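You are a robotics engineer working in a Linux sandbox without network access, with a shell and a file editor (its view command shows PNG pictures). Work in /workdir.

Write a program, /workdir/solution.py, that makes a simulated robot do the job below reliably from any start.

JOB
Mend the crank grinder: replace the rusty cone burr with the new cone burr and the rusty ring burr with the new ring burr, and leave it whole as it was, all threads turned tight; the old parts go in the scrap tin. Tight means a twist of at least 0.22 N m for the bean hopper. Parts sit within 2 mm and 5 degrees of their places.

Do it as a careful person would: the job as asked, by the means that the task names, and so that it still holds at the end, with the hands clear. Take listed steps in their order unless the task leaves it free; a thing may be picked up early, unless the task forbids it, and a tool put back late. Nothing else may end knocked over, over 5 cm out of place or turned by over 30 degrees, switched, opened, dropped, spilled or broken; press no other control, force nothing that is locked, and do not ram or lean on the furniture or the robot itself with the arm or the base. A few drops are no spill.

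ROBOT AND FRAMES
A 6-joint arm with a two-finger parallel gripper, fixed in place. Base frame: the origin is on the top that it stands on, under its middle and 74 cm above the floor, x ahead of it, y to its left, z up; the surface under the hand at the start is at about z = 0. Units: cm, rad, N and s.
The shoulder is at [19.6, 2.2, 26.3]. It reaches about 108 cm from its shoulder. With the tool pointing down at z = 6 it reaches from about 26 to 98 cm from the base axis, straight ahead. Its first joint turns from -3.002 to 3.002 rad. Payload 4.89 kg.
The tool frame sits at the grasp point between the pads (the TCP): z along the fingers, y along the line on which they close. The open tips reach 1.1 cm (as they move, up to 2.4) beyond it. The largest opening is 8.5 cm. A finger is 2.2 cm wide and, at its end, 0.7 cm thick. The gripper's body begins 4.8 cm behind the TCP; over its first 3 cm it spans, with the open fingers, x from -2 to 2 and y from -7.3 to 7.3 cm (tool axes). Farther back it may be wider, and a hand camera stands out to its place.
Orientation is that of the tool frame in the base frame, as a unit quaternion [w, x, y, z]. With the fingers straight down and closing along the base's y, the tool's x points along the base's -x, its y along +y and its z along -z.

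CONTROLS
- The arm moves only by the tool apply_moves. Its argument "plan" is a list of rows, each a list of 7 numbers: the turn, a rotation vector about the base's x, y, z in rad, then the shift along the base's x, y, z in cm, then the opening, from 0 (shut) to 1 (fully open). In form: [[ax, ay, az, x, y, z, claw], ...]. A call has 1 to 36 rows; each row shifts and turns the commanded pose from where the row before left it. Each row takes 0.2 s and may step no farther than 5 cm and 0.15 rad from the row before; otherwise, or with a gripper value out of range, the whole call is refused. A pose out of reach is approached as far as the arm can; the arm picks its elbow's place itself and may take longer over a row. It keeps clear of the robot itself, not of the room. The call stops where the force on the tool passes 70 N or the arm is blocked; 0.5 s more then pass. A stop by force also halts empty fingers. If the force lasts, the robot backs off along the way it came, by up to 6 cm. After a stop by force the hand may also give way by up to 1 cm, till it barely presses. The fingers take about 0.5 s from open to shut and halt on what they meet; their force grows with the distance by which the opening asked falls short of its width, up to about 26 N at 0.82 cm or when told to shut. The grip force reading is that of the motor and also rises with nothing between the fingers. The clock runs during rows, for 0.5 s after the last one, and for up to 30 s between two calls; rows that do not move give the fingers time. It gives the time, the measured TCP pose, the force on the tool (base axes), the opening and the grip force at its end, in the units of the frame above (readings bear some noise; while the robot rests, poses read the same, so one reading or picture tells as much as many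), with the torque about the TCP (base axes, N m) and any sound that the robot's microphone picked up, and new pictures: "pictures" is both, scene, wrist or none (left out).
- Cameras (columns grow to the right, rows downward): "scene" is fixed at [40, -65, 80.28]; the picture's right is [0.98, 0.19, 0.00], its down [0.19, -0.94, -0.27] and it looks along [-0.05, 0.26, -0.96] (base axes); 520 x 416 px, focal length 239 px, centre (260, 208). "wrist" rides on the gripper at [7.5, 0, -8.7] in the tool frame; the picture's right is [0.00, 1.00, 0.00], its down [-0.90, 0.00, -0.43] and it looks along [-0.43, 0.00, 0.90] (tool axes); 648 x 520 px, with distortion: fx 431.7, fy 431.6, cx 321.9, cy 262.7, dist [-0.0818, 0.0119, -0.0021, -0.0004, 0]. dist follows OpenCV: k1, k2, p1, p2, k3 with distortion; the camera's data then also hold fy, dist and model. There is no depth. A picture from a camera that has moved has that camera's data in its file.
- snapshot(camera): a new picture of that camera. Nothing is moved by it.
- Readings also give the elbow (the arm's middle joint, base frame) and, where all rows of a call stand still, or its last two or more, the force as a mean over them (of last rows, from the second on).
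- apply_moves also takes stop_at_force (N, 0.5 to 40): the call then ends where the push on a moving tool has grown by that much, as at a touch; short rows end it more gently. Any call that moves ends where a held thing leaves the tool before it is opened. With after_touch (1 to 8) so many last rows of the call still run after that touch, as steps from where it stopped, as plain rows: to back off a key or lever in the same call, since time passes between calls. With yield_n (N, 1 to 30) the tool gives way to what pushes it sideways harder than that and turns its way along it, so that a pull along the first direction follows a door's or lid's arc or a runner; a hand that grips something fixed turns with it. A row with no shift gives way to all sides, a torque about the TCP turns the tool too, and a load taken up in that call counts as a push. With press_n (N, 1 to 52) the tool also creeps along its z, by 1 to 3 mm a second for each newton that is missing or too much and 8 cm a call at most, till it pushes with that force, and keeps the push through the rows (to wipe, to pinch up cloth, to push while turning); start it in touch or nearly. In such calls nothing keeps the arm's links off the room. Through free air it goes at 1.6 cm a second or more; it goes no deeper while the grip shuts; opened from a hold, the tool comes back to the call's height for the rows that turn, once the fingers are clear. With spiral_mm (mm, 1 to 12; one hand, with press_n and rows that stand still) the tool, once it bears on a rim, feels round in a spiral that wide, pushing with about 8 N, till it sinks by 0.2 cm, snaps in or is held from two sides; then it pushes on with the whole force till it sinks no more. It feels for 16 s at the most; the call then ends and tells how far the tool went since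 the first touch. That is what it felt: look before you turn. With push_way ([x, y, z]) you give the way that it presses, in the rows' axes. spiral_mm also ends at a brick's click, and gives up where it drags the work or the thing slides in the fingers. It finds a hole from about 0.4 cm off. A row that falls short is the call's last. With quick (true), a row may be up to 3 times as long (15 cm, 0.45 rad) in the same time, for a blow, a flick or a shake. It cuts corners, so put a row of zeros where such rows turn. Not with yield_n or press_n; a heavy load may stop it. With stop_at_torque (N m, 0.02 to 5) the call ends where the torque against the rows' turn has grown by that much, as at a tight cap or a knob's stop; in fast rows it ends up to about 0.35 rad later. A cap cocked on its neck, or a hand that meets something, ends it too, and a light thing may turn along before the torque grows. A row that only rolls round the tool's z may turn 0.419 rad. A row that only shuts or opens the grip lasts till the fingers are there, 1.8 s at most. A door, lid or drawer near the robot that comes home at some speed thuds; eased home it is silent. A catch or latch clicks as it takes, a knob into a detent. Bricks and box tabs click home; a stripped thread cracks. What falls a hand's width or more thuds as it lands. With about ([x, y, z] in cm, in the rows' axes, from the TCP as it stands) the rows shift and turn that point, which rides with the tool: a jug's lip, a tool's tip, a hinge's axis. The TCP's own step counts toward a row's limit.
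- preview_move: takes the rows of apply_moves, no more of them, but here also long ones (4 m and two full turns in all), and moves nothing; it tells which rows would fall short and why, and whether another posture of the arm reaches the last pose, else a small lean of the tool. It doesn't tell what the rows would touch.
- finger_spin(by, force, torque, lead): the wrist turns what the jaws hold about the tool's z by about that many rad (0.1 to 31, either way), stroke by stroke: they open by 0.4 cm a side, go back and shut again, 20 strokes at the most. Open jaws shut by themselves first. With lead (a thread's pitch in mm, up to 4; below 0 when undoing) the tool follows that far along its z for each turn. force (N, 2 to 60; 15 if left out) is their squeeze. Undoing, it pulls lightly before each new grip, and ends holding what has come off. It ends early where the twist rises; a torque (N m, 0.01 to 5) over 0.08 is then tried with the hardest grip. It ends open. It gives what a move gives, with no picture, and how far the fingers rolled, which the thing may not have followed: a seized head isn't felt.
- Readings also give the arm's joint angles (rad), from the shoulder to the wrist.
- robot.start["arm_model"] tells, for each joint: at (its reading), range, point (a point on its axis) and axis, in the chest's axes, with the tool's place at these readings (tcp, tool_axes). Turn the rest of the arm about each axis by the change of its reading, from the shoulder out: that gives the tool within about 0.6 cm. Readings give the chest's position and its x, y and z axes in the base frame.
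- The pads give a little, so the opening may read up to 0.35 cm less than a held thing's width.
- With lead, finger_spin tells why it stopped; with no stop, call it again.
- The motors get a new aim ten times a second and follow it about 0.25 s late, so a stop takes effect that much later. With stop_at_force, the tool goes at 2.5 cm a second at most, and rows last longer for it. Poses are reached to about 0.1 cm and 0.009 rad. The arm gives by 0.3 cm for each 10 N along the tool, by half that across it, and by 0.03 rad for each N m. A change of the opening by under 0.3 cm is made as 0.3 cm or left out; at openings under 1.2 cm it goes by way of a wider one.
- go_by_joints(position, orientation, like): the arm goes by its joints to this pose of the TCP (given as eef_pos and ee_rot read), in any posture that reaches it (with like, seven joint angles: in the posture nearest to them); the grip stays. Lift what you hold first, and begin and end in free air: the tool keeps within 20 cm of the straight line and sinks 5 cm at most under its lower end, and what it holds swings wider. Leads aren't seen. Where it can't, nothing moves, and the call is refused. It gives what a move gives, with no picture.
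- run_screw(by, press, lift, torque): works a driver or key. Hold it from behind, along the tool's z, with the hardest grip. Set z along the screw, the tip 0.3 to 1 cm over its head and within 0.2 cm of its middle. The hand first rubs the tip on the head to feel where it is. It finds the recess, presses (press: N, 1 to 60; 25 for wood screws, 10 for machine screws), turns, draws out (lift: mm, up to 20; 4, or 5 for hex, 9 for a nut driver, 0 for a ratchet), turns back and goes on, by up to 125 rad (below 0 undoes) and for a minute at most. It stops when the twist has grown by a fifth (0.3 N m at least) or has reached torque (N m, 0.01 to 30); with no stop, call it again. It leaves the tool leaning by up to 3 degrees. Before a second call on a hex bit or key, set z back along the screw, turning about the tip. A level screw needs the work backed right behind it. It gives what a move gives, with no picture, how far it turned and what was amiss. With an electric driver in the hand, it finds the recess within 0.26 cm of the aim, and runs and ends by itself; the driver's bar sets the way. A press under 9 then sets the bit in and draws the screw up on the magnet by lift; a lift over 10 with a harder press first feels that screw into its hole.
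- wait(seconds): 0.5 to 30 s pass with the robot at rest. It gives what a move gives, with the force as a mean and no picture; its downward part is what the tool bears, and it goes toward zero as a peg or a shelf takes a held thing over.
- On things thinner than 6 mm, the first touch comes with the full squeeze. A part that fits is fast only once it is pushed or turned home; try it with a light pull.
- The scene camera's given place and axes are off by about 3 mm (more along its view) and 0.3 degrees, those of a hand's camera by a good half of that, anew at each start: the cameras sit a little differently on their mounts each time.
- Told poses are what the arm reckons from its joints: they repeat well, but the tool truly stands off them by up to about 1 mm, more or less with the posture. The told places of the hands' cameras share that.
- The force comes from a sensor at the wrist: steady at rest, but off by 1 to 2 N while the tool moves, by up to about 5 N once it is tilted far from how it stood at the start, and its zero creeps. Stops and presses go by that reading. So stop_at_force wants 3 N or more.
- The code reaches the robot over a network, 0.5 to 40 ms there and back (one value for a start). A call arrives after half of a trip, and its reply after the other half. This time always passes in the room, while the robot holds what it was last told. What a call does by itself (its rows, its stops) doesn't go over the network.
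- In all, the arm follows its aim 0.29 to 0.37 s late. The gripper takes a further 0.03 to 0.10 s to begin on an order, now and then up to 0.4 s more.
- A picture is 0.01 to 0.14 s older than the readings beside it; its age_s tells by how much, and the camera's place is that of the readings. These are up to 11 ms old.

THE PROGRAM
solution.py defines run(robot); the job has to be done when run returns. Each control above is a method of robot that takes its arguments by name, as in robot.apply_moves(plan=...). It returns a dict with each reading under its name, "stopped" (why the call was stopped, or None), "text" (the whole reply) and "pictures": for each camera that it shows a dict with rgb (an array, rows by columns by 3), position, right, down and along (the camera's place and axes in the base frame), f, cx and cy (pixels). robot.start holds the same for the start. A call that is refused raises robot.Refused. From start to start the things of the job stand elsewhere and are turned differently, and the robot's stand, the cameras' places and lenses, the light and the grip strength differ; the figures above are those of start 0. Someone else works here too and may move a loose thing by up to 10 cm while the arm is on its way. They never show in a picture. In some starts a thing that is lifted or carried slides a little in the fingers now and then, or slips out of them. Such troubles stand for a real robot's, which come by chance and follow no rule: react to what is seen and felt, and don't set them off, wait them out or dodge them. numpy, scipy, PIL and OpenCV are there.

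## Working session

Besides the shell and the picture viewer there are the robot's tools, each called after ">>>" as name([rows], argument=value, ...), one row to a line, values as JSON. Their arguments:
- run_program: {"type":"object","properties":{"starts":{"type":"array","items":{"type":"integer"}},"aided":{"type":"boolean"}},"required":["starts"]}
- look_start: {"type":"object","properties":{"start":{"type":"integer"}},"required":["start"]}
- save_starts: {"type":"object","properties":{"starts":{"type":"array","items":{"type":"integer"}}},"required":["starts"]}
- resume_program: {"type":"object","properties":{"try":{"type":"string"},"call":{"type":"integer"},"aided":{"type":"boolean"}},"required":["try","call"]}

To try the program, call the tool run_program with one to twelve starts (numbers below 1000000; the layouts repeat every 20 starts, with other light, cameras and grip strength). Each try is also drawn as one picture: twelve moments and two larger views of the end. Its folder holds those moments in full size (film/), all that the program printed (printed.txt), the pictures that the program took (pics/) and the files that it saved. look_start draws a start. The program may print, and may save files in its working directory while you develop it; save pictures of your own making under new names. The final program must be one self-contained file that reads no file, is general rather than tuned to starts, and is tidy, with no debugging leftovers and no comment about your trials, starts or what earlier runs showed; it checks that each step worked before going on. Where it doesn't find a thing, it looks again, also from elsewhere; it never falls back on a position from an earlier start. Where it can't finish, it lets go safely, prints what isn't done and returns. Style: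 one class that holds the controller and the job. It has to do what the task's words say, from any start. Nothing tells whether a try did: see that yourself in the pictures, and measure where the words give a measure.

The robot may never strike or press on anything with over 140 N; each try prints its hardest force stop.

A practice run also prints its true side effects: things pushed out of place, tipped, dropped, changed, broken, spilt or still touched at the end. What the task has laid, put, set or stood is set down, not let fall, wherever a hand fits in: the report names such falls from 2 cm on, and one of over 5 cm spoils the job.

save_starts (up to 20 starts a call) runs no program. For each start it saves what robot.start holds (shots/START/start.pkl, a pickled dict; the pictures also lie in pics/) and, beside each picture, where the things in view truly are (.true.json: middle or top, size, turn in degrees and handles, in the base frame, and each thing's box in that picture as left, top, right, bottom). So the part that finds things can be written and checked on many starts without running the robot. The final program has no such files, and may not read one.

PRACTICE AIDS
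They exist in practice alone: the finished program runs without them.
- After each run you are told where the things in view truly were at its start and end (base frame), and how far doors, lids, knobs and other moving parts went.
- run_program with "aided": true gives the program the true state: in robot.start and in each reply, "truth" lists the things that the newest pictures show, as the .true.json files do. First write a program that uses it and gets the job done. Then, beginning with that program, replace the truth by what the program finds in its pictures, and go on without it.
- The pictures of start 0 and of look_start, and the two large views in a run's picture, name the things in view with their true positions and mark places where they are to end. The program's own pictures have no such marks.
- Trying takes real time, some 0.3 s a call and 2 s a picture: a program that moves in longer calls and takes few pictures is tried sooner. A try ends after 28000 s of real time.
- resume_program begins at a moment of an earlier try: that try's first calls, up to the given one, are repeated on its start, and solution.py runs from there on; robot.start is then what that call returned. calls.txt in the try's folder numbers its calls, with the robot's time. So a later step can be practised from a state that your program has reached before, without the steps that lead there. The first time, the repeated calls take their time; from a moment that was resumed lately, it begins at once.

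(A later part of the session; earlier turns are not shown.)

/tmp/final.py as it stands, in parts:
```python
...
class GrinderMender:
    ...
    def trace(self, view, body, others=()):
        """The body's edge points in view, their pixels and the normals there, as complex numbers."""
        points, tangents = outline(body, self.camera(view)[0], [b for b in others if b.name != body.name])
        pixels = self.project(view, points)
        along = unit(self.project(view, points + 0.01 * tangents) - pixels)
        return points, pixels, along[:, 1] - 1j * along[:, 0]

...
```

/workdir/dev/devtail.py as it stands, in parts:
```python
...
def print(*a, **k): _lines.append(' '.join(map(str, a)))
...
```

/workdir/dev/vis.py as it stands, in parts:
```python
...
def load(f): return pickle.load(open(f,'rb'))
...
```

>>> run_program(starts=[0,2,3,4,5,6,7,9], aided=true)

```text
start 0: the program ran to its end; ended at 642 s after 318 calls; force stops 0; side effects: none; picture: runs/017_start0/film.png
truly, at the start (base frame, cm): new cone burr middle [46.0, -25.3, 2.8], turned 102.0 degrees; new ring burr middle [38.3, -0.6, 2.6], turned -154.0 degrees; bean hopper middle [53.4, -18.7, 17.8], turned -45.0 degrees; scrap tin top [63.6, -33.2, 1.5], turned -45.0 degrees
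truly, at the end (base frame, cm): bean hopper middle [53.3, -18.7, 17.8], turned 31.0 degrees; rusty cone burr middle [66.4, -30.5, 3.2], turned -8.0 degrees; rusty ring burr middle [62.1, -34.7, 3.0], turned -45.0 degrees; scrap tin top [63.6, -33.2, 1.5], turned -45.0 degrees; grinder crank middle [62.4, -19.8, 8.1], turned to 0.0 degrees (shut 0.0, open 360.0); crank grinder middle [54.3, -17.7, 8.3], turned -46.0 degrees; scrap tin middle [63.6, -33.2, 2.2], turned -45.0 degrees; grinder repair board middle [54.1, -18.0, 0.6], turned -45.0 degrees; grinder leaflet middle [98.9, -22.5, 13.3], turned -44.0 degrees
truly, parts that move: grinder crank turns from 0 (shut) to 360 (open) degrees: 0 at the start, 0 to 0 on the way, 0 at the end
The grinder is mended. OK 0.1/-1 0.0/0 0.1/77 real 610 cpu 54 | setbacks 2

start 2: the program ran to its end; ended at 534 s after 244 calls; force stops 0; side effects: none; picture: runs/017_start2/film.png
truly, at the start (base frame, cm): new cone burr middle [24.4, -43.3, 2.8], turned 45.0 degrees; new ring burr middle [40.7, -39.9, 2.6], turned 111.0 degrees; bean hopper middle [29.5, -56.0, 17.8], turned -90.0 degrees; rusty cone burr middle [29.5, -56.0, 15.3], turned -90.0 degrees; rusty ring burr middle [29.5, -56.0, 15.1], turned -90.0 degrees; scrap tin top [26.5, -73.5, 1.5], turned -90.0 degrees; crank grinder middle [31.0, -56.0, 8.3], turned -90.0 degrees; grinder crank middle [35.3, -63.1, 8.1], turned to 0.0 degrees (shut 0.0, open 360.0)
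truly, at the end (base frame, cm): new cone burr middle [29.4, -55.9, 15.3], turned 32.0 degrees; new ring burr middle [29.4, -55.9, 15.1], turned 92.0 degrees; bean hopper middle [29.4, -55.9, 17.7], turned -48.0 degrees; rusty cone burr middle [30.4, -74.5, 3.2], turned -67.0 degrees; rusty ring burr middle [24.4, -73.5, 3.0], turned -97.0 degrees; scrap tin top [26.5, -73.5, 1.5], turned -90.0 degrees; grinder crank middle [35.2, -63.1, 8.1], turned to 0.0 degrees (shut 0.0, open 360.0); scrap tin middle [26.5, -73.5, 2.2], turned -90.0 degrees; crank grinder middle [30.9, -55.9, 8.3], turned -90.0 degrees; grinder repair board middle [30.5, -56.0, 0.6], turned -90.0 degrees; grinder leaflet middle [58.5, -89.0, 13.3], turned -90.0 degrees
truly, parts that move: grinder crank turns from 0 (shut) to 360 (open) degrees: 0 at the start, 0 to 0 on the way, 0 at the end
The grinder is mended. OK 0.0/2 0.0/2 0.1/42 real 519 cpu 40 | setbacks 0

start 3: the program ran to its end; ended at 662 s after 307 calls; force stops 0; side effects: none; picture: runs/017_start3/film.png
truly, at the start (base frame, cm): new cone burr middle [35.5, -33.7, 2.8], turned 176.0 degrees; new ring burr middle [18.7, -39.7, 2.6], turned -26.0 degrees; bean hopper middle [29.5, -56.0, 17.8], turned -90.0 degrees; rusty cone burr middle [29.5, -56.0, 15.3], turned -90.0 degrees; rusty ring burr middle [29.5, -56.0, 15.1], turned -90.0 degrees; scrap tin top [26.5, -73.5, 1.5], turned -90.0 degrees
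truly, at the end (base frame, cm): new cone burr middle [29.4, -55.4, 15.3], turned 159.0 degrees; new ring burr middle [29.4, -55.4, 15.1], turned -83.0 degrees; bean hopper middle [29.4, -55.4, 17.8], turned 58.0 degrees; rusty cone burr middle [30.5, -72.6, 3.2], turned -136.0 degrees; rusty ring burr middle [24.5, -73.6, 3.0], turned -75.0 degrees; scrap tin top [26.5, -73.5, 1.5], turned -90.0 degrees; grinder crank middle [36.0, -61.7, 8.1], turned to 0.0 degrees (shut 0.0, open 360.0); crank grinder middle [30.9, -55.2, 8.3], turned -83.0 degrees; scrap tin middle [26.5, -73.5, 2.2], turned -90.0 degrees; grinder repair board middle [30.5, -56.0, 0.6], turned -90.0 degrees; grinder leaflet middle [58.4, -91.7, 13.3], turned -89.0 degrees
truly, parts that move: grinder crank turns from 0 (shut) to 360 (open) degrees: 0 at the start, 0 to 0 on the way, 0 at the end
The grinder is mended. OK 0.0/2 0.0/0 0.0/141 real 670 cpu 46 | setbacks 1

start 4: the program ran to its end; ended at 535 s after 242 calls; force stops 0; side effects: none; picture: runs/017_start4/film.png
truly, at the start (base frame, cm): new cone burr middle [48.5, -23.1, 2.8], turned -85.0 degrees; new ring burr middle [56.9, -2.7, 2.6], turned 167.0 degrees; bean hopper middle [60.5, -18.8, 17.8], turned -45.0 degrees; scrap tin top [70.7, -33.2, 1.5], turned -45.0 degrees
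truly, at the end (base frame, cm): new ring burr middle [60.2, -18.7, 15.1], turned 136.0 degrees; bean hopper middle [60.3, -18.7, 17.8], turned 31.0 degrees; rusty cone burr middle [72.8, -29.7, 3.2], turned -23.0 degrees; rusty ring burr middle [69.3, -34.7, 3.0], turned -53.0 degrees; scrap tin top [70.7, -33.3, 1.5], turned -45.0 degrees; grinder crank middle [69.4, -19.8, 8.1], turned to 0.0 degrees (shut 0.0, open 360.0); crank grinder middle [61.3, -17.7, 8.3], turned -46.0 degrees; scrap tin middle [70.7, -33.3, 2.2], turned -45.0 degrees; grinder repair board middle [61.2, -18.0, 0.6], turned -45.0 degrees; grinder leaflet middle [103.2, -20.0, 13.3], turned -46.0 degrees
truly, parts that move: grinder crank turns from 0 (shut) to 360 (open) degrees: 0 at the start, 0 to 0 on the way, 0 at the end
The grinder is mended. OK 0.1/2 0.0/2 0.1/77 real 508 cpu 40 | setbacks 0

start 5: the program ran to its end; ended at 639 s after 301 calls; force stops 0; side effects: none; picture: runs/017_start5/film.png
truly, at the start (base frame, cm): new cone burr middle [19.5, -29.6, 2.8], turned -136.0 degrees; new ring burr middle [17.4, -38.6, 2.6], turned 102.0 degrees; bean hopper middle [29.5, -51.0, 17.8], turned -90.0 degrees; rusty cone burr middle [29.5, -51.0, 15.3], turned -90.0 degrees; rusty ring burr middle [29.5, -51.0, 15.1], turned -90.0 degrees; scrap tin top [26.5, -68.5, 1.5], turned -90.0 degrees; crank grinder middle [31.0, -51.0, 8.3], turned -90.0 degrees; grinder crank middle [35.3, -58.1, 8.1], turned to 0.0 degrees (shut 0.0, open 360.0); grinder repair board middle [30.5, -51.0, 0.6], turned -90.0 degrees; scrap tin middle [26.5, -68.5, 2.2], turned -90.0 degrees
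truly, at the end (base frame, cm): bean hopper middle [29.6, -50.6, 17.8], turned -45.0 degrees; rusty cone burr middle [30.4, -69.5, 3.2], turned -68.0 degrees; rusty ring burr middle [24.4, -68.4, 3.0], turned -90.0 degrees; scrap tin top [26.5, -68.5, 1.5], turned -90.0 degrees; grinder crank middle [35.0, -58.1, 8.1], turned to 0.0 degrees (shut 0.0, open 360.0); scrap tin middle [26.5, -68.5, 2.2], turned -90.0 degrees; crank grinder middle [31.1, -50.7, 8.3], turned -93.0 degrees; grinder repair board middle [30.5, -51.0, 0.6], turned -90.0 degrees; grinder leaflet middle [59.0, -83.6, 13.3], turned -90.0 degrees
truly, parts that move: grinder crank turns from 0 (shut) to 360 (open) degrees: 0 at the start, 0 to 0 on the way, 0 at the end
The grinder is mended. OK 0.0/2 0.0/2 0.0/48 real 621 cpu 54 | setbacks 2

start 6: the program ran to its end; ended at 583 s after 253 calls; force stops 0; side effects: none; picture: runs/017_start6/film.png
truly, at the start (base frame, cm): new cone burr middle [42.9, -48.2, 2.8], turned 64.0 degrees; new ring burr middle [36.2, -44.7, 2.6], turned 70.0 degrees; bean hopper middle [29.5, -56.0, 17.8], turned -90.0 degrees; rusty cone burr middle [29.5, -56.0, 15.3], turned -90.0 degrees; rusty ring burr middle [29.5, -56.0, 15.1], turned -90.0 degrees; scrap tin top [26.5, -73.5, 1.5], turned -90.0 degrees
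truly, at the end (base frame, cm): new cone burr middle [29.4, -55.9, 15.3], turned -32.0 degrees; bean hopper middle [29.4, -55.9, 17.8], turned -43.0 degrees; rusty cone burr middle [30.5, -73.6, 3.2], turned -68.0 degrees; rusty ring burr middle [24.5, -73.5, 3.0], turned -90.0 degrees; scrap tin top [26.5, -73.5, 1.5], turned -90.0 degrees; grinder crank middle [35.1, -63.1, 8.1], turned to 0.0 degrees (shut 0.0, open 360.0); crank grinder middle [30.9, -55.9, 8.3], turned -91.0 degrees; scrap tin middle [26.5, -73.5, 2.2], turned -90.0 degrees; grinder repair board middle [30.5, -56.0, 0.6], turned -90.0 degrees; grinder leaflet middle [58.5, -86.2, 13.3], turned -89.0 degrees
truly, parts that move: grinder crank turns from 0 (shut) to 360 (open) degrees: 0 at the start, 0 to 0 on the way, 0 at the end
The grinder is mended. OK 0.0/-1 0.0/1 0.0/48 real 570 cpu 39 | setbacks 1

start 7: the program ran to its end; ended at 785 s after 384 calls; force stops 0; side effects: none; picture: runs/017_start7/film.png
truly, at the start (base frame, cm): new cone burr middle [49.0, -65.8, 2.8], turned 95.0 degrees; new ring burr middle [34.0, -53.1, 2.6], turned 49.0 degrees; bean hopper middle [24.4, -59.0, 17.8], turned 135.0 degrees; rusty cone burr middle [24.4, -59.0, 15.3], turned 135.0 degrees; rusty ring burr middle [24.4, -59.0, 15.1], turned 135.0 degrees; scrap tin top [14.2, -44.5, 1.5], turned 135.0 degrees; grinder crank middle [15.3, -58.1, 8.1], turned to 0.0 degrees (shut 0.0, open 360.0); crank grinder middle [23.3, -60.1, 8.3], turned 135.0 degrees
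truly, at the end (base frame, cm): new cone burr middle [24.4, -59.0, 15.3], turned 73.0 degrees; new ring burr middle [24.4, -59.0, 15.1], turned -43.0 degrees; bean hopper middle [24.4, -59.0, 17.7], turned -170.0 degrees; rusty cone burr middle [11.3, -47.4, 3.2], turned 120.0 degrees; rusty ring burr middle [16.2, -42.4, 3.0], turned 82.0 degrees; scrap tin top [14.2, -44.5, 1.5], turned 135.0 degrees; grinder crank middle [15.3, -58.1, 8.1], turned to 0.0 degrees (shut 0.0, open 360.0); crank grinder middle [23.4, -60.1, 8.3], turned 135.0 degrees; scrap tin middle [14.2, -44.5, 2.2], turned 135.0 degrees; grinder repair board middle [23.7, -59.7, 0.6], turned 135.0 degrees; grinder leaflet middle [-18.4, -58.2, 13.3], turned 136.0 degrees
truly, parts that move: grinder crank turns from 0 (shut) to 360 (open) degrees: 0 at the start, 0 to 0 on the way, 0 at the end
The grinder is mended. OK 0.1/-2 0.1/2 0.1/55 real 787 cpu 51 | setbacks 2

start 9: the program ran to its end; ended at 615 s after 301 calls; force stops 0; side effects: none; picture: runs/017_start9/film.png
truly, at the start (base frame, cm): new cone burr middle [28.9, -47.2, 2.8], turned -97.0 degrees; new ring burr middle [35.7, -33.7, 2.6], turned -143.0 degrees; bean hopper middle [29.5, -56.0, 17.8], turned -90.0 degrees; rusty cone burr middle [29.5, -56.0, 15.3], turned -90.0 degrees; rusty ring burr middle [29.5, -56.0, 15.1], turned -90.0 degrees; scrap tin top [26.5, -73.5, 1.5], turned -90.0 degrees; crank grinder middle [31.0, -56.0, 8.3], turned -90.0 degrees; grinder crank middle [35.3, -63.1, 8.1], turned to 0.0 degrees (shut 0.0, open 360.0)
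truly, at the end (base frame, cm): new cone burr middle [29.4, -56.0, 15.3], turned -89.0 degrees; new ring burr middle [29.5, -55.9, 15.1], turned 91.0 degrees; bean hopper middle [29.4, -56.0, 17.7], turned -47.0 degrees; rusty cone burr middle [30.6, -72.6, 3.2], turned -68.0 degrees; rusty ring burr middle [24.6, -73.7, 3.0], turned -97.0 degrees; scrap tin top [26.5, -73.5, 1.5], turned -90.0 degrees; grinder crank middle [35.2, -63.1, 8.1], turned to -0.0 degrees (shut 0.0, open 360.0); crank grinder middle [30.9, -56.0, 8.3], turned -90.0 degrees; scrap tin middle [26.5, -73.5, 2.2], turned -90.0 degrees; grinder repair board middle [30.5, -56.0, 0.6], turned -90.0 degrees; grinder leaflet middle [59.0, -89.4, 13.3], turned -91.0 degrees
truly, parts that move: grinder crank turns from 0 (shut) to 360 (open) degrees: 0 at the start, 0 to 0 on the way, -0 at the end
The grinder is mended. OK 0.0/1 0.1/1 0.1/43 real 593 cpu 43 | setbacks 0
```

```bash
cd /workdir; cat > dev/events.sh <<'E'
#!/bin/bash
# events.sh 017 : unusual lines of the traces
for d in runs/$1_start*; do echo "== $d"; grep -v "survey\|seek_board" $d/trace.txt | tail -n +5 | awk '/Trying|SPIRAL|MOVED|Stopped|False 0|search|shift|spin: the/ {print; next} /inspect/ {if (seen[$4 $5]++ >= 3) print}' | cut -c1-${2:-190}; done
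E
chmod +x dev/events.sh; dev/events.sh 017
```

```text
== runs/017_start0
  [20 t42 c9.7] search:new ring 1 tilts reach 34: 0.67 at G[-23.5   2.2   2.6] err [ 0.05  0.01 -0.03] tilt 0/0 yaw -154.0
  [129 t301 c0.3] search:new cone 1 tilts reach 3: 0.53 at G[-0.6 -9.9  2.8] err [-0.02 -0.04 -0.  ] tilt 0/0 yaw 102.0
  [129 t301 c2.0] search:new cone 19 tilts reach 3: 0.53 at G[-0.6 -9.9  2.8] err [-0.02 -0.04 -0.  ] tilt 0/0 yaw 102.0
  [134 t308 c0.0] shift:grinder err [ 0.66  0.64 -0.05] tilt 0/0 yaw -45.0
  [134 t308 c1.4] track: MOVED grinder True err [ 0.66  0.64 -0.05] tilt 0/0 yaw -45.0 tin True err [ 0.03 -0.09 -0.12] tilt 0/0 yaw -45.0
Trying again with the new cone burr: something has been moved.
  [143 t320 c0.0] shift:grinder err [ 0.   -0.08 -0.05] tilt 0/0 yaw -45.0
  [143 t320 c3.0] track: MOVED grinder True err [ 0.   -0.08 -0.05] tilt 0/0 yaw -45.0 tin True err [ 0.03 -0.09 -0.12] tilt 0/0 yaw -45.0
Trying again with the new cone burr: it slipped out of the fingers.
  [168 t357 c1.6] search:new cone 1 tilts reach 13: 0.62 at G[-12.1   9.2   2.8] err [-0.05 -0.04 -0.04] tilt 0/0 yaw 158.0
  [204 t411 c0.6] inspect:new cone True 0.66 G[-0.1 -0.1 15.4] z 13.70 err [-0.   -0.09  0.1 ] tilt 0/0 yaw 73.0 | grinder err [ 0.   -0.09 -0.05] tilt 0/0 yaw -45.0 off [-0.03  0.01]
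  [293 t610 c0.0] spin: the twist at the wrist rose to the torque asked for [18.099]
  [302 t621 c0.6] inspect:bean hopper True 0.75 G[-0.1 -0.1 17.7] z 13.73 err [-0.02 -0.09 -0.07] tilt 0/0 yaw 31.0 | grinder err [ 0.15 -0.09 -0.05] tilt 0/0 yaw -46.0 off [-0.08 -0.03]
== runs/017_start2
  [20 t38 c11.5] search:new ring 1 tilts reach 34: 0.66 at G[-16.1  11.2   2.5] err [-0.05 -0.   -0.09] tilt 0/0 yaw 111.0
  [219 t500 c0.0] spin: the twist at the wrist rose to the torque asked for [18.029]
  [228 t512 c0.6] inspect:bean hopper True 0.81 G[-0.1 -0.  17.7] z 13.72 err [-0.02 -0.04  0.02] tilt 0/0 yaw -48.0 | grinder err [ 0.01 -0.12 -0.05] tilt 0/0 yaw -90.0 off [-0.08 -0.04]
== runs/017_start3
  [19 t39 c11.0] search:new ring 1 tilts reach 34: 0.81 at G[-16.3 -10.8   2.6] err [ 0.03 -0.04 -0.04] tilt 0/0 yaw -26.0
Trying again with the bean hopper: the bean hopper has shifted in the fingers.
  [66 t252 c0.0] shift:grinder err [ 0.01 -0.   -0.05] tilt 0/0 yaw -83.0
  [66 t252 c3.3] track: MOVED grinder True err [ 0.01 -0.   -0.05] tilt 0/0 yaw -83.0 tin True err [ 0.02 -0.05  0.  ] tilt 0/0 yaw -90.0
  [245 t502 c0.3] bring_to_axis:new ring SPIRAL z 13.97 err [-0.03 -0.   -0.23] tilt 0/0 yaw -146.0 time: 502.1
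  [258 t522 c0.5] inspect:new ring True 0.75 G[-0.7 -0.  15.1] z 13.59 err [ 0.07  0.04 -0.01] tilt 0/0 yaw -83.0 | grinder err [ 0.02 -0.05 -0.05] tilt 0/0 yaw -82.0 off [-0.08  0.05]
  [282 t629 c0.1] spin: the twist at the wrist rose to the torque asked for [18.064]
  [291 t640 c0.6] inspect:bean hopper True 0.85 G[-0.7 -0.1 17.8] z 13.79 err [-0.    0.02 -0.01] tilt 0/0 yaw 58.0 | grinder err [ 0.02 -0.05 -0.05] tilt 0/0 yaw -83.0 off [-0.06 -0.02]
== runs/017_start4
  [19 t37 c11.9] search:new ring 1 tilts reach 34: 0.65 at G[-13.9   8.8   2.6] err [-0.08  0.01 -0.03] tilt 0/0 yaw 167.0
  [217 t502 c0.0] spin: the twist at the wrist rose to the torque asked for [18.291]
  [226 t514 c0.6] inspect:bean hopper True 0.82 G[-0.2 -0.1 17.8] z 13.78 err [-0.11 -0.04 -0.02] tilt 0/0 yaw 31.0 | grinder err [-0.06  0.03 -0.05] tilt 0/0 yaw -46.0 off [ 0.02 -0.  ]
== runs/017_start5
  [19 t37 c11.3] search:new ring 1 tilts reach 34: 0.70 at G[-12.4 -12.2   2.5] err [ 0.02  0.11 -0.14] tilt 0/0 yaw 102.0
Trying again with the bean hopper: it slipped out of the fingers.
  [53 t206 c3.4] search:bean hopper 1 tilts reach 13: 0.20 at G[-27.1   1.4   3.9] err [-0.87 -2.36  0.92] tilt 0/90 yaw 1.0
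  [53 t206 c4.6] search:bean hopper 2 tilts reach 13: 0.71 at G[-29.6   2.3   2.9] err [ 0.03  0.1  -0.07] tilt 89/90 yaw 1.0
  [244 t468 c0.4] inspect:bean hopper True 0.79 G[-20.    2.5   5.1] z 1.11 err [-0.    0.02  0.01] tilt 0/0 yaw -60.0
  [261 t509 c0.3] bring_to_axis:bean hopper SPIRAL z 14.68 err [-0.03  0.07 -0.02] tilt 0/0 yaw -45.0 time: 509.1
  [262 t584 c0.0] spin: the twist at the wrist rose to the torque asked for [18.326]
  [271 t595 c2.2] search:bean hopper 1 tilts reach 7: 0.81 at G[-0.4  0.1 17.8] err [ 0.02 -0.01 -0.02] tilt 0/0 yaw -45.0
  [271 t595 c2.9] inspect:bean hopper True 0.81 G[-0.4  0.1 17.8] z 13.78 err [ 0.02 -0.01 -0.02] tilt 0/0 yaw -45.0 | grinder err [-0.16 -0.24 -0.05] tilt 0/0 yaw -93.0 off [-0.33  0.18]
  [276 t604 c0.0] shift:grinder err [ 0.03  0.02 -0.05] tilt 0/0 yaw -93.0
  [276 t604 c0.0] track: MOVED grinder True err [ 0.03  0.02 -0.05] tilt 0/0 yaw -93.0 tin True err [-0.02  0.04 -0.08] tilt 0/0 yaw -90.0
Trying again with the bean hopper: something has been moved.
  [285 t615 c2.1] search:bean hopper 1 tilts reach 7: 0.81 at G[-0.4  0.1 17.7] err [ 0.   -0.   -0.05] tilt 0/0 yaw -45.0
  [285 t615 c2.8] inspect:bean hopper True 0.81 G[-0.4  0.1 17.7] z 13.75 err [ 0.   -0.   -0.05] tilt 0/0 yaw -45.0 | grinder err [ 0.03  0.02 -0.05] tilt 0/0 yaw -93.0 off [ 0.02 -0.03]
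== runs/017_start6
  [19 t37 c11.3] search:new ring 1 tilts reach 34: 0.63 at G[-11.3   6.7   2.6] err [-0.07  0.   -0.04] tilt 0/0 yaw 70.0
Trying again with the new cone burr: its key does not catch.
  [228 t549 c0.0] spin: the twist at the wrist rose to the torque asked for [17.628, 1.274]
  [237 t560 c0.6] inspect:bean hopper True 0.86 G[-0.1 -0.1 17.8] z 13.80 err [-0.06  0.02 -0.  ] tilt 0/0 yaw -43.0 | grinder err [-0.01 -0.09 -0.05] tilt 0/0 yaw -91.0 off [-0.11 -0.04]
== runs/017_start7
  [20 t38 c11.4] search:new ring 1 tilts reach 34: 0.72 at G[ -2.6 -11.    2.5] err [-0.03  0.   -0.07] tilt 0/0 yaw 49.0
  [213 t450 c0.3] bring_to_axis:new ring SPIRAL z 14.14 err [ 0.01 -0.   -0.16] tilt 0/3 yaw 140.0 time: 449.7
  [231 t478 c0.0] shift:grinder err [ 0.21 -0.25 -0.05] tilt 0/0 yaw 135.0
  [231 t478 c1.3] track: MOVED grinder True err [ 0.21 -0.25 -0.05] tilt 0/0 yaw 135.0 tin True err [-0.03 -0.05 -0.13] tilt 0/0 yaw 135.0
Trying again with the new ring burr: something has been moved.
  [241 t490 c0.7] search:new ring 1 tilts reach 4: 0.63 at G[ 0.1  0.1 15.5] err [-0.28  0.02  0.44] tilt 0/0 yaw 136.0
  [241 t490 c1.3] inspect:new ring True 0.65 G[ 0.1  0.1 15.5] z 14.04 err [-0.28  0.02  0.44] tilt 0/0 yaw 136.0 | grinder err [ 0.02  0.01 -0.05] tilt 0/0 yaw 135.0 off [0.14 0.08]
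Trying again with the new ring burr: the new ring burr has shifted in the fingers.
  [275 t536 c0.6] inspect:new ring True 0.80 G[-0.  0. 15.] z 13.47 err [-0.03  0.03 -0.13] tilt 0/0 yaw 137.0 | grinder err [ 0.24 -0.   -0.05] tilt 0/0 yaw 135.0 off [0.13 0.18]
  [292 t564 c0.3] bring_to_axis:new ring SPIRAL z 14.03 err [-0.08 -0.   -0.17] tilt 0/0 yaw 169.0 time: 564.3
  [305 t584 c0.6] inspect:new ring True 0.79 G[ 0.1 -0.  15. ] z 13.53 err [-0.08  0.01 -0.07] tilt 0/0 yaw 137.0 | grinder err [ 0.19  0.04 -0.05] tilt 0/0 yaw 135.0 off [0.16 0.15]
  [335 t640 c0.6] inspect:new ring True 0.74 G[ 0.1 -0.  15. ] z 13.54 err [-0.08 -0.   -0.06] tilt 0/0 yaw -43.0 | grinder err [-0.05 -0.   -0.05] tilt 0/0 yaw 135.0 off [0.08 0.04]
  [359 t751 c0.1] spin: the twist at the wrist rose to the torque asked for [18.029]
  [368 t763 c0.7] inspect:bean hopper True 0.84 G[ 0.  -0.1 17.7] z 13.69 err [-0.02  0.01 -0.01] tilt 0/0 yaw -170.0 | grinder err [-0.05 -0.   -0.05] tilt 0/0 yaw 135.0 off [ 0.05 -0.02]
== runs/017_start9
  [19 t36 c11.5] search:new ring 1 tilts reach 34: 0.69 at G[-22.3   6.2   2.5] err [-0.12 -0.08 -0.07] tilt 0/0 yaw -143.0
  [239 t458 c0.3] bring_to_axis:new ring SPIRAL z 14.36 err [-0.05  0.   -0.04] tilt 1/7 yaw 107.0 time: 457.7
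  [276 t581 c0.0] spin: the twist at the wrist rose to the torque asked for [18.047]
  [285 t592 c0.6] inspect:bean hopper True 0.84 G[-0.1 -0.1 17.8] z 13.83 err [ 0.01 -0.02  0.13] tilt 0/0 yaw -47.0 | grinder err [ 0.01 -0.03 -0.05] tilt 0/0 yaw -90.0 off [-0.01 -0.  ]
```

```bash
cd /workdir && grep -n "new ring" runs/017_start7/trace.txt | cut -c1-200 | tail -n +3 | head -32; python3 - <<'E'
import pickle
for s,k in ((3,245),(7,213),(7,292),(9,239),(5,261)):
    r=pickle.load(open(f'runs/017_start{s}/log.pkl','rb'))[k]
    print(s,k,r['stopped'],[ (a,b) for a,b in r.items() if a not in('text','kw','tag','call','pictures','truth','belief','stopped','eef_pos','ee_rot','joint angles','elbow','chest position','chest axes','grip_force','width','ft_torque')])
E
```

```text
32:  [166 t367 c0.4] inspect:new ring True 0.69 G[ -2.6 -11.    2.5] z 0.97 err [-0.03 -0.02 -0.13] tilt 0/0 yaw 49.0
33:  [175 t381 c0.4] pick_up:new ring w 4.28 grip [-0.02  0.    3.7 ] skew 0.0 lean 0 roll 0.5
34:  [179 t385 c0.0] measure_grip:new ring 0.71 grip [-0.02 -0.05  3.68] skew 0.3 err [-0.08  0.02 -0.02] tilt 0/0 yaw 35.0
35:  [182 t391 c0.0] lower:new ring above -0.20 z 14.70 err [-0.01 -0.05  0.5 ] tilt 0/0 yaw 35.0
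36:  [184 t402 c0.0] turn:new ring 3.24 True roll -1.188 z 14.27 Tz -0.01 err [ 0.1  -0.07  0.37] tilt 0/0 yaw 135.0
37:  [185 t403 c0.0] turn:new ring -0.05 False roll -1.138 z 14.33 Tz 0.14 err [ 0.01 -0.05  0.33] tilt 0/1 yaw 133.0
38:  [196 t417 c0.6] inspect:new ring True 0.76 G[-0.1 -0.  15.1] z 13.58 err [ 0.01 -0.07 -0.03] tilt 5/0 yaw 133.0 | grinder err [-0.36  0.21 -0.05] tilt 0/0 yaw 135.0 off [-0.52 -0.04]
39:  [205 t431 c0.7] pick_up:new ring w 4.28 grip [0.01 0.   3.85] skew 0.0 lean 5 roll -0.6
40:  [209 t434 c0.0] measure_grip:new ring 0.76 grip [ 0.13 -0.04  3.83] skew 3.8 err [-0.03 -0.05 -0.1 ] tilt 4/4 yaw 141.0
41:  [212 t439 c0.0] lower:new ring above -0.06 z 14.85 err [ 0.02 -0.1  -0.05] tilt 0/2 yaw 141.0
42:  [213 t450 c0.3] bring_to_axis:new ring SPIRAL z 14.14 err [ 0.01 -0.   -0.16] tilt 0/3 yaw 140.0 time: 449.7
43:  [214 t451 c0.0] turn:new ring -3.24 True roll -0.549 z 13.97 Tz -0.01 err [ 0.   -0.14 -0.13] tilt 1/3 yaw 134.0
44:  [215 t452 c0.0] turn:new ring 0.05 False roll -0.594 z 14.07 Tz -0.01 err [ 0.01 -0.13 -0.13] tilt 1/3 yaw 136.0
45:  [226 t466 c0.3] inspect:new ring True 0.77 G[-0.2 -0.1 14.9] z 13.47 err [ 0.01 -0.12 -0.14] tilt 6/0 yaw 136.0 | grinder err [-0.26  0.21 -0.05] tilt 0/0 yaw 135.0 off [-0.64 -0.12]
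48:Trying again with the new ring burr: something has been moved.
49:  [241 t490 c0.7] search:new ring 1 tilts reach 4: 0.63 at G[ 0.1  0.1 15.5] err [-0.28  0.02  0.44] tilt 0/0 yaw 136.0
50:  [241 t490 c1.3] inspect:new ring True 0.65 G[ 0.1  0.1 15.5] z 14.04 err [-0.28  0.02  0.44] tilt 0/0 yaw 136.0 | grinder err [ 0.02  0.01 -0.05] tilt 0/0 yaw 135.0 off [0.14 0.08]
51:  [250 t503 c0.3] pick_up:new ring w 4.31 grip [ 0.04 -0.    3.73] skew 0.1 lean 0 roll -0.4
52:  [254 t506 c0.1] measure_grip:new ring 0.78 grip [-0.1  -0.03  4.17] skew 0.7 err [-0.02 -0.02 -0.07] tilt 1/0 yaw 149.0
53:Trying again with the new ring burr: the new ring burr has shifted in the fingers.
54:  [259 t511 c0.0] measure_grip:new ring 0.75 grip [-0.1  -0.01  4.2 ] skew 0.6 err [-0.03 -0.01 -0.06] tilt 0/1 yaw 164.0
55:  [262 t517 c0.0] lower:new ring above -0.82 z 14.08 err [-0.02 -0.06 -0.12] tilt 0/0 yaw 164.0
56:  [263 t520 c0.0] turn:new ring -3.24 True roll -0.398 z 13.88 Tz 0.0 err [-0.01 -0.02 -0.12] tilt 0/0 yaw 134.0
57:  [264 t522 c0.0] turn:new ring 0.05 False roll -0.441 z 13.94 Tz -0.01 err [-0.01 -0.01 -0.06] tilt 0/0 yaw 137.0
58:  [275 t536 c0.6] inspect:new ring True 0.80 G[-0.  0. 15.] z 13.47 err [-0.03  0.03 -0.13] tilt 0/0 yaw 137.0 | grinder err [ 0.24 -0.   -0.05] tilt 0/0 yaw 135.0 off [0.13 0.18]
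59:  [284 t550 c0.5] pick_up:new ring w 4.31 grip [-0.02 -0.    3.76] skew 0.0 lean 0 roll -0.2
60:  [288 t554 c0.0] measure_grip:new ring 0.79 grip [ 0.   -0.04  3.71] skew 0.7 err [-0.08 -0.01 -0.1 ] tilt 1/0 yaw 167.0
61:  [291 t559 c0.0] lower:new ring above 0.02 z 14.92 err [-0.06 -0.05 -0.08] tilt 0/0 yaw 167.0
62:  [292 t564 c0.3] bring_to_axis:new ring SPIRAL z 14.03 err [-0.08 -0.   -0.17] tilt 0/0 yaw 169.0 time: 564.3
63:  [293 t568 c0.0] turn:new ring -3.24 True roll -0.057 z 13.81 Tz -0.01 err [-0.07  0.02 -0.19] tilt 0/0 yaw 134.0
64:  [294 t570 c0.0] turn:new ring 0.05 False roll -0.104 z 13.84 Tz 0.0 err [-0.07  0.02 -0.16] tilt 0/0 yaw 137.0
65:  [305 t584 c0.6] inspect:new ring True 0.79 G[ 0.1 -0.  15. ] z 13.53 err [-0.08  0.01 -0.07] tilt 0/0 yaw 137.0 | grinder err [ 0.19  0.04 -0.05] tilt 0/0 yaw 135.0 off [0.16 0.15]
3 245 stopped in row 2: it sank and bears again, or is held from two sides; the commanded pose is now the measured one [('time', 502.1), ('contact_force', [0.4, 0.6, 0.7]), ('mean force', [1.23, 1.74, 4.25]), ("joints allow a turn about the tool's z of", [2.269, -3.665]), ('the tool went since the first touch', [0.09, 0.12, -0.91]), ('stopped in row 2', 'it sank and bears again, or is held from two sides; the commanded pose is now the measured one')]
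7 213 stopped in row 2: it sank and bears again, or is held from two sides; the commanded pose is now the measured one [('time', 449.7), ('contact_force', [-2.7, -0.3, -0.5]), ('mean force', [-0.26, -1.77, 6.9]), ("joints allow a turn about the tool's z of", [3.665, -2.269]), ('the tool went since the first touch', [0.38, -0.23, -0.66]), ('stopped in row 2', 'it sank and bears again, or is held from two sides; the commanded pose is now the measured one')]
7 292 stopped in row 2: it sank and bears again, or is held from two sides; the commanded pose is now the measured one [('time', 564.3), ('contact_force', [-1.0, -0.5, 2.6]), ('mean force', [-1.99, 0.57, 6.53]), ("joints allow a turn about the tool's z of", [3.665, -2.269]), ('the tool went since the first touch', [-0.28, 0.03, -0.86]), ('stopped in row 2', 'it sank and bears again, or is held from two sides; the commanded pose is now the measured one')]
9 239 stopped in row 2: it sank and bears again, or is held from two sides; the commanded pose is now the measured one [('time', 457.7), ('contact_force', [0.0, -0.7, 0.1]), ('mean force', [-1.78, 0.86, 5.86]), ("joints allow a turn about the tool's z of", [3.665, -2.443]), ('the tool went since the first touch', [-0.38, 0.08, -0.56]), ('stopped in row 2', 'it sank and bears again, or is held from two sides; the commanded pose is now the measured one')]
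5 261 None [('time', 509.1), ('contact_force', [9.4, -7.3, 7.2]), ('mean force', [-0.71, -0.13, 6.38]), ("joints allow a turn about the tool's z of", [3.84, -2.094]), ('the tool went since the first touch', [-0.01, 0.01, 0.0])]
```

```bash
cd /workdir && grep -A8 "pick_up:new cone" runs/017_start6/trace.txt | cut -c1-170; for s in 3 9; do grep -B3 -A3 "SPIRAL" runs/017_start$s/trace.txt | cut -c1-170; done; grep -B4 -A1 SPIRAL runs/017_start5/trace.txt | cut -c1-190
```

```text
  [137 t311 c0.4] pick_up:new cone w 1.60 grip [0.   0.   4.27] skew 0.0 lean 0 roll -1.1
  [141 t316 c0.0] measure_grip:new cone 0.61 grip [-0.03 -0.04  4.33] skew 0.1 err [-0.05 -0.04  0.02] tilt 0/0 yaw 19.0
  [144 t322 c0.0] lower:new cone above -0.32 z 15.08 err [ 0.02  0.02 -0.02] tilt 0/0 yaw 19.0
  [145 t327 c0.0] turn:new cone -1.15 False roll 0.534 z 14.16 Tz 0.09 err [ 0.01  0.03 -0.04] tilt 0/0 yaw -40.0
Trying again with the new cone burr: its key does not catch.
  [150 t332 c0.0] measure_grip:new cone 0.63 grip [-0.08 -0.04  4.33] skew 0.2 err [-0.04 -0.01 -0.02] tilt 0/0 yaw -64.0
  [153 t337 c0.0] lower:new cone above -0.32 z 15.08 err [-0.12 -0.07 -0.02] tilt 0/0 yaw -63.0
  [154 t342 c0.0] turn:new cone 1.15 True roll 0.209 z 14.12 Tz -0.01 err [-0.01 -0.02 -0.08] tilt 0/0 yaw -22.0
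  [155 t343 c0.0] turn:new cone -0.17 False roll 0.384 z 14.14 Tz 0.0 err [-0.03 -0.1  -0.06] tilt 0/0 yaw -32.0
  [237 t489 c0.5] pick_up:new ring w 4.28 grip [0.01 0.   3.76] skew 0.4 lean 0 roll -0.4
  [241 t493 c0.0] measure_grip:new ring 0.72 grip [-0.03 -0.02  3.75] skew 0.2 err [-0.04  0.04 -0.02] tilt 0/0 yaw -142.0
  [244 t498 c0.0] lower:new ring above -0.02 z 14.88 err [ 0.02 -0.01 -0.02] tilt 0/1 yaw -143.0
  [245 t502 c0.3] bring_to_axis:new ring SPIRAL z 13.97 err [-0.03 -0.   -0.23] tilt 0/0 yaw -146.0 time: 502.1
  [246 t508 c0.0] turn:new ring 3.24 True roll -0.449 z 13.66 Tz 0.02 err [ 0.02 -0.02 -0.34] tilt 0/0 yaw -83.0
  [247 t509 c0.0] turn:new ring -0.05 False roll -0.409 z 13.71 Tz 0.3 err [ 0.03 -0.11 -0.29] tilt 0/0 yaw -85.0
  [258 t522 c0.5] inspect:new ring True 0.75 G[-0.7 -0.  15.1] z 13.59 err [ 0.07  0.04 -0.01] tilt 0/0 yaw -83.0 | grinder err [ 0.02 -0.05 -0.05] tilt 0/0 yaw -82.0 off
  [231 t445 c0.6] pick_up:new ring w 4.32 grip [-0.01 -0.    3.68] skew 0.2 lean 0 roll -0.3
  [235 t448 c0.0] measure_grip:new ring 0.72 grip [-0.08  0.04  3.75] skew 1.0 err [ 0.06 -0.11  0.02] tilt 1/0 yaw 107.0
  [238 t453 c0.0] lower:new ring above 0.04 z 14.94 err [ 0.06 -0.11 -0.06] tilt 0/1 yaw 106.0
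  [239 t458 c0.3] bring_to_axis:new ring SPIRAL z 14.36 err [-0.05  0.   -0.04] tilt 1/7 yaw 107.0 time: 457.7
  [240 t460 c0.0] turn:new ring -3.24 True roll -0.255 z 13.97 Tz 0.0 err [-0.01 -0.07 -0.03] tilt 1/2 yaw 89.0
  [241 t461 c0.0] turn:new ring 0.05 False roll -0.303 z 14.01 Tz -0.02 err [ 0.   -0.07 -0.09] tilt 1/2 yaw 92.0
  [252 t474 c0.6] inspect:new ring True 0.77 G[-0.2 -0.  15.1] z 13.60 err [-0.06 -0.06  0.  ] tilt 0/0 yaw 91.0 | grinder err [ 0.01 -0.13 -0.05] tilt 0/0 yaw -90.0 off 
  [244 t468 c0.4] inspect:bean hopper True 0.79 G[-20.    2.5   5.1] z 1.11 err [-0.    0.02  0.01] tilt 0/0 yaw -60.0
  [253 t482 c0.4] pick_up:bean hopper w 5.93 grip [-0.06  0.    5.62] skew 0.2 lean 0 roll -0.4
  [257 t486 c0.2] measure_grip:bean hopper 0.54 grip [-0.01 -0.05  5.55] skew 0.1 err [-0.04  0.08  0.04] tilt 0/0 yaw -45.0
  [260 t492 c0.0] lower:bean hopper above -0.03 z 14.97 err [ 0.01 -0.    0.07] tilt 0/1 yaw -45.0
  [261 t509 c0.3] bring_to_axis:bean hopper SPIRAL z 14.68 err [-0.03  0.07 -0.02] tilt 0/0 yaw -45.0 time: 509.1
  [262 t584 c0.0] spin: the twist at the wrist rose to the torque asked for [18.326]
```

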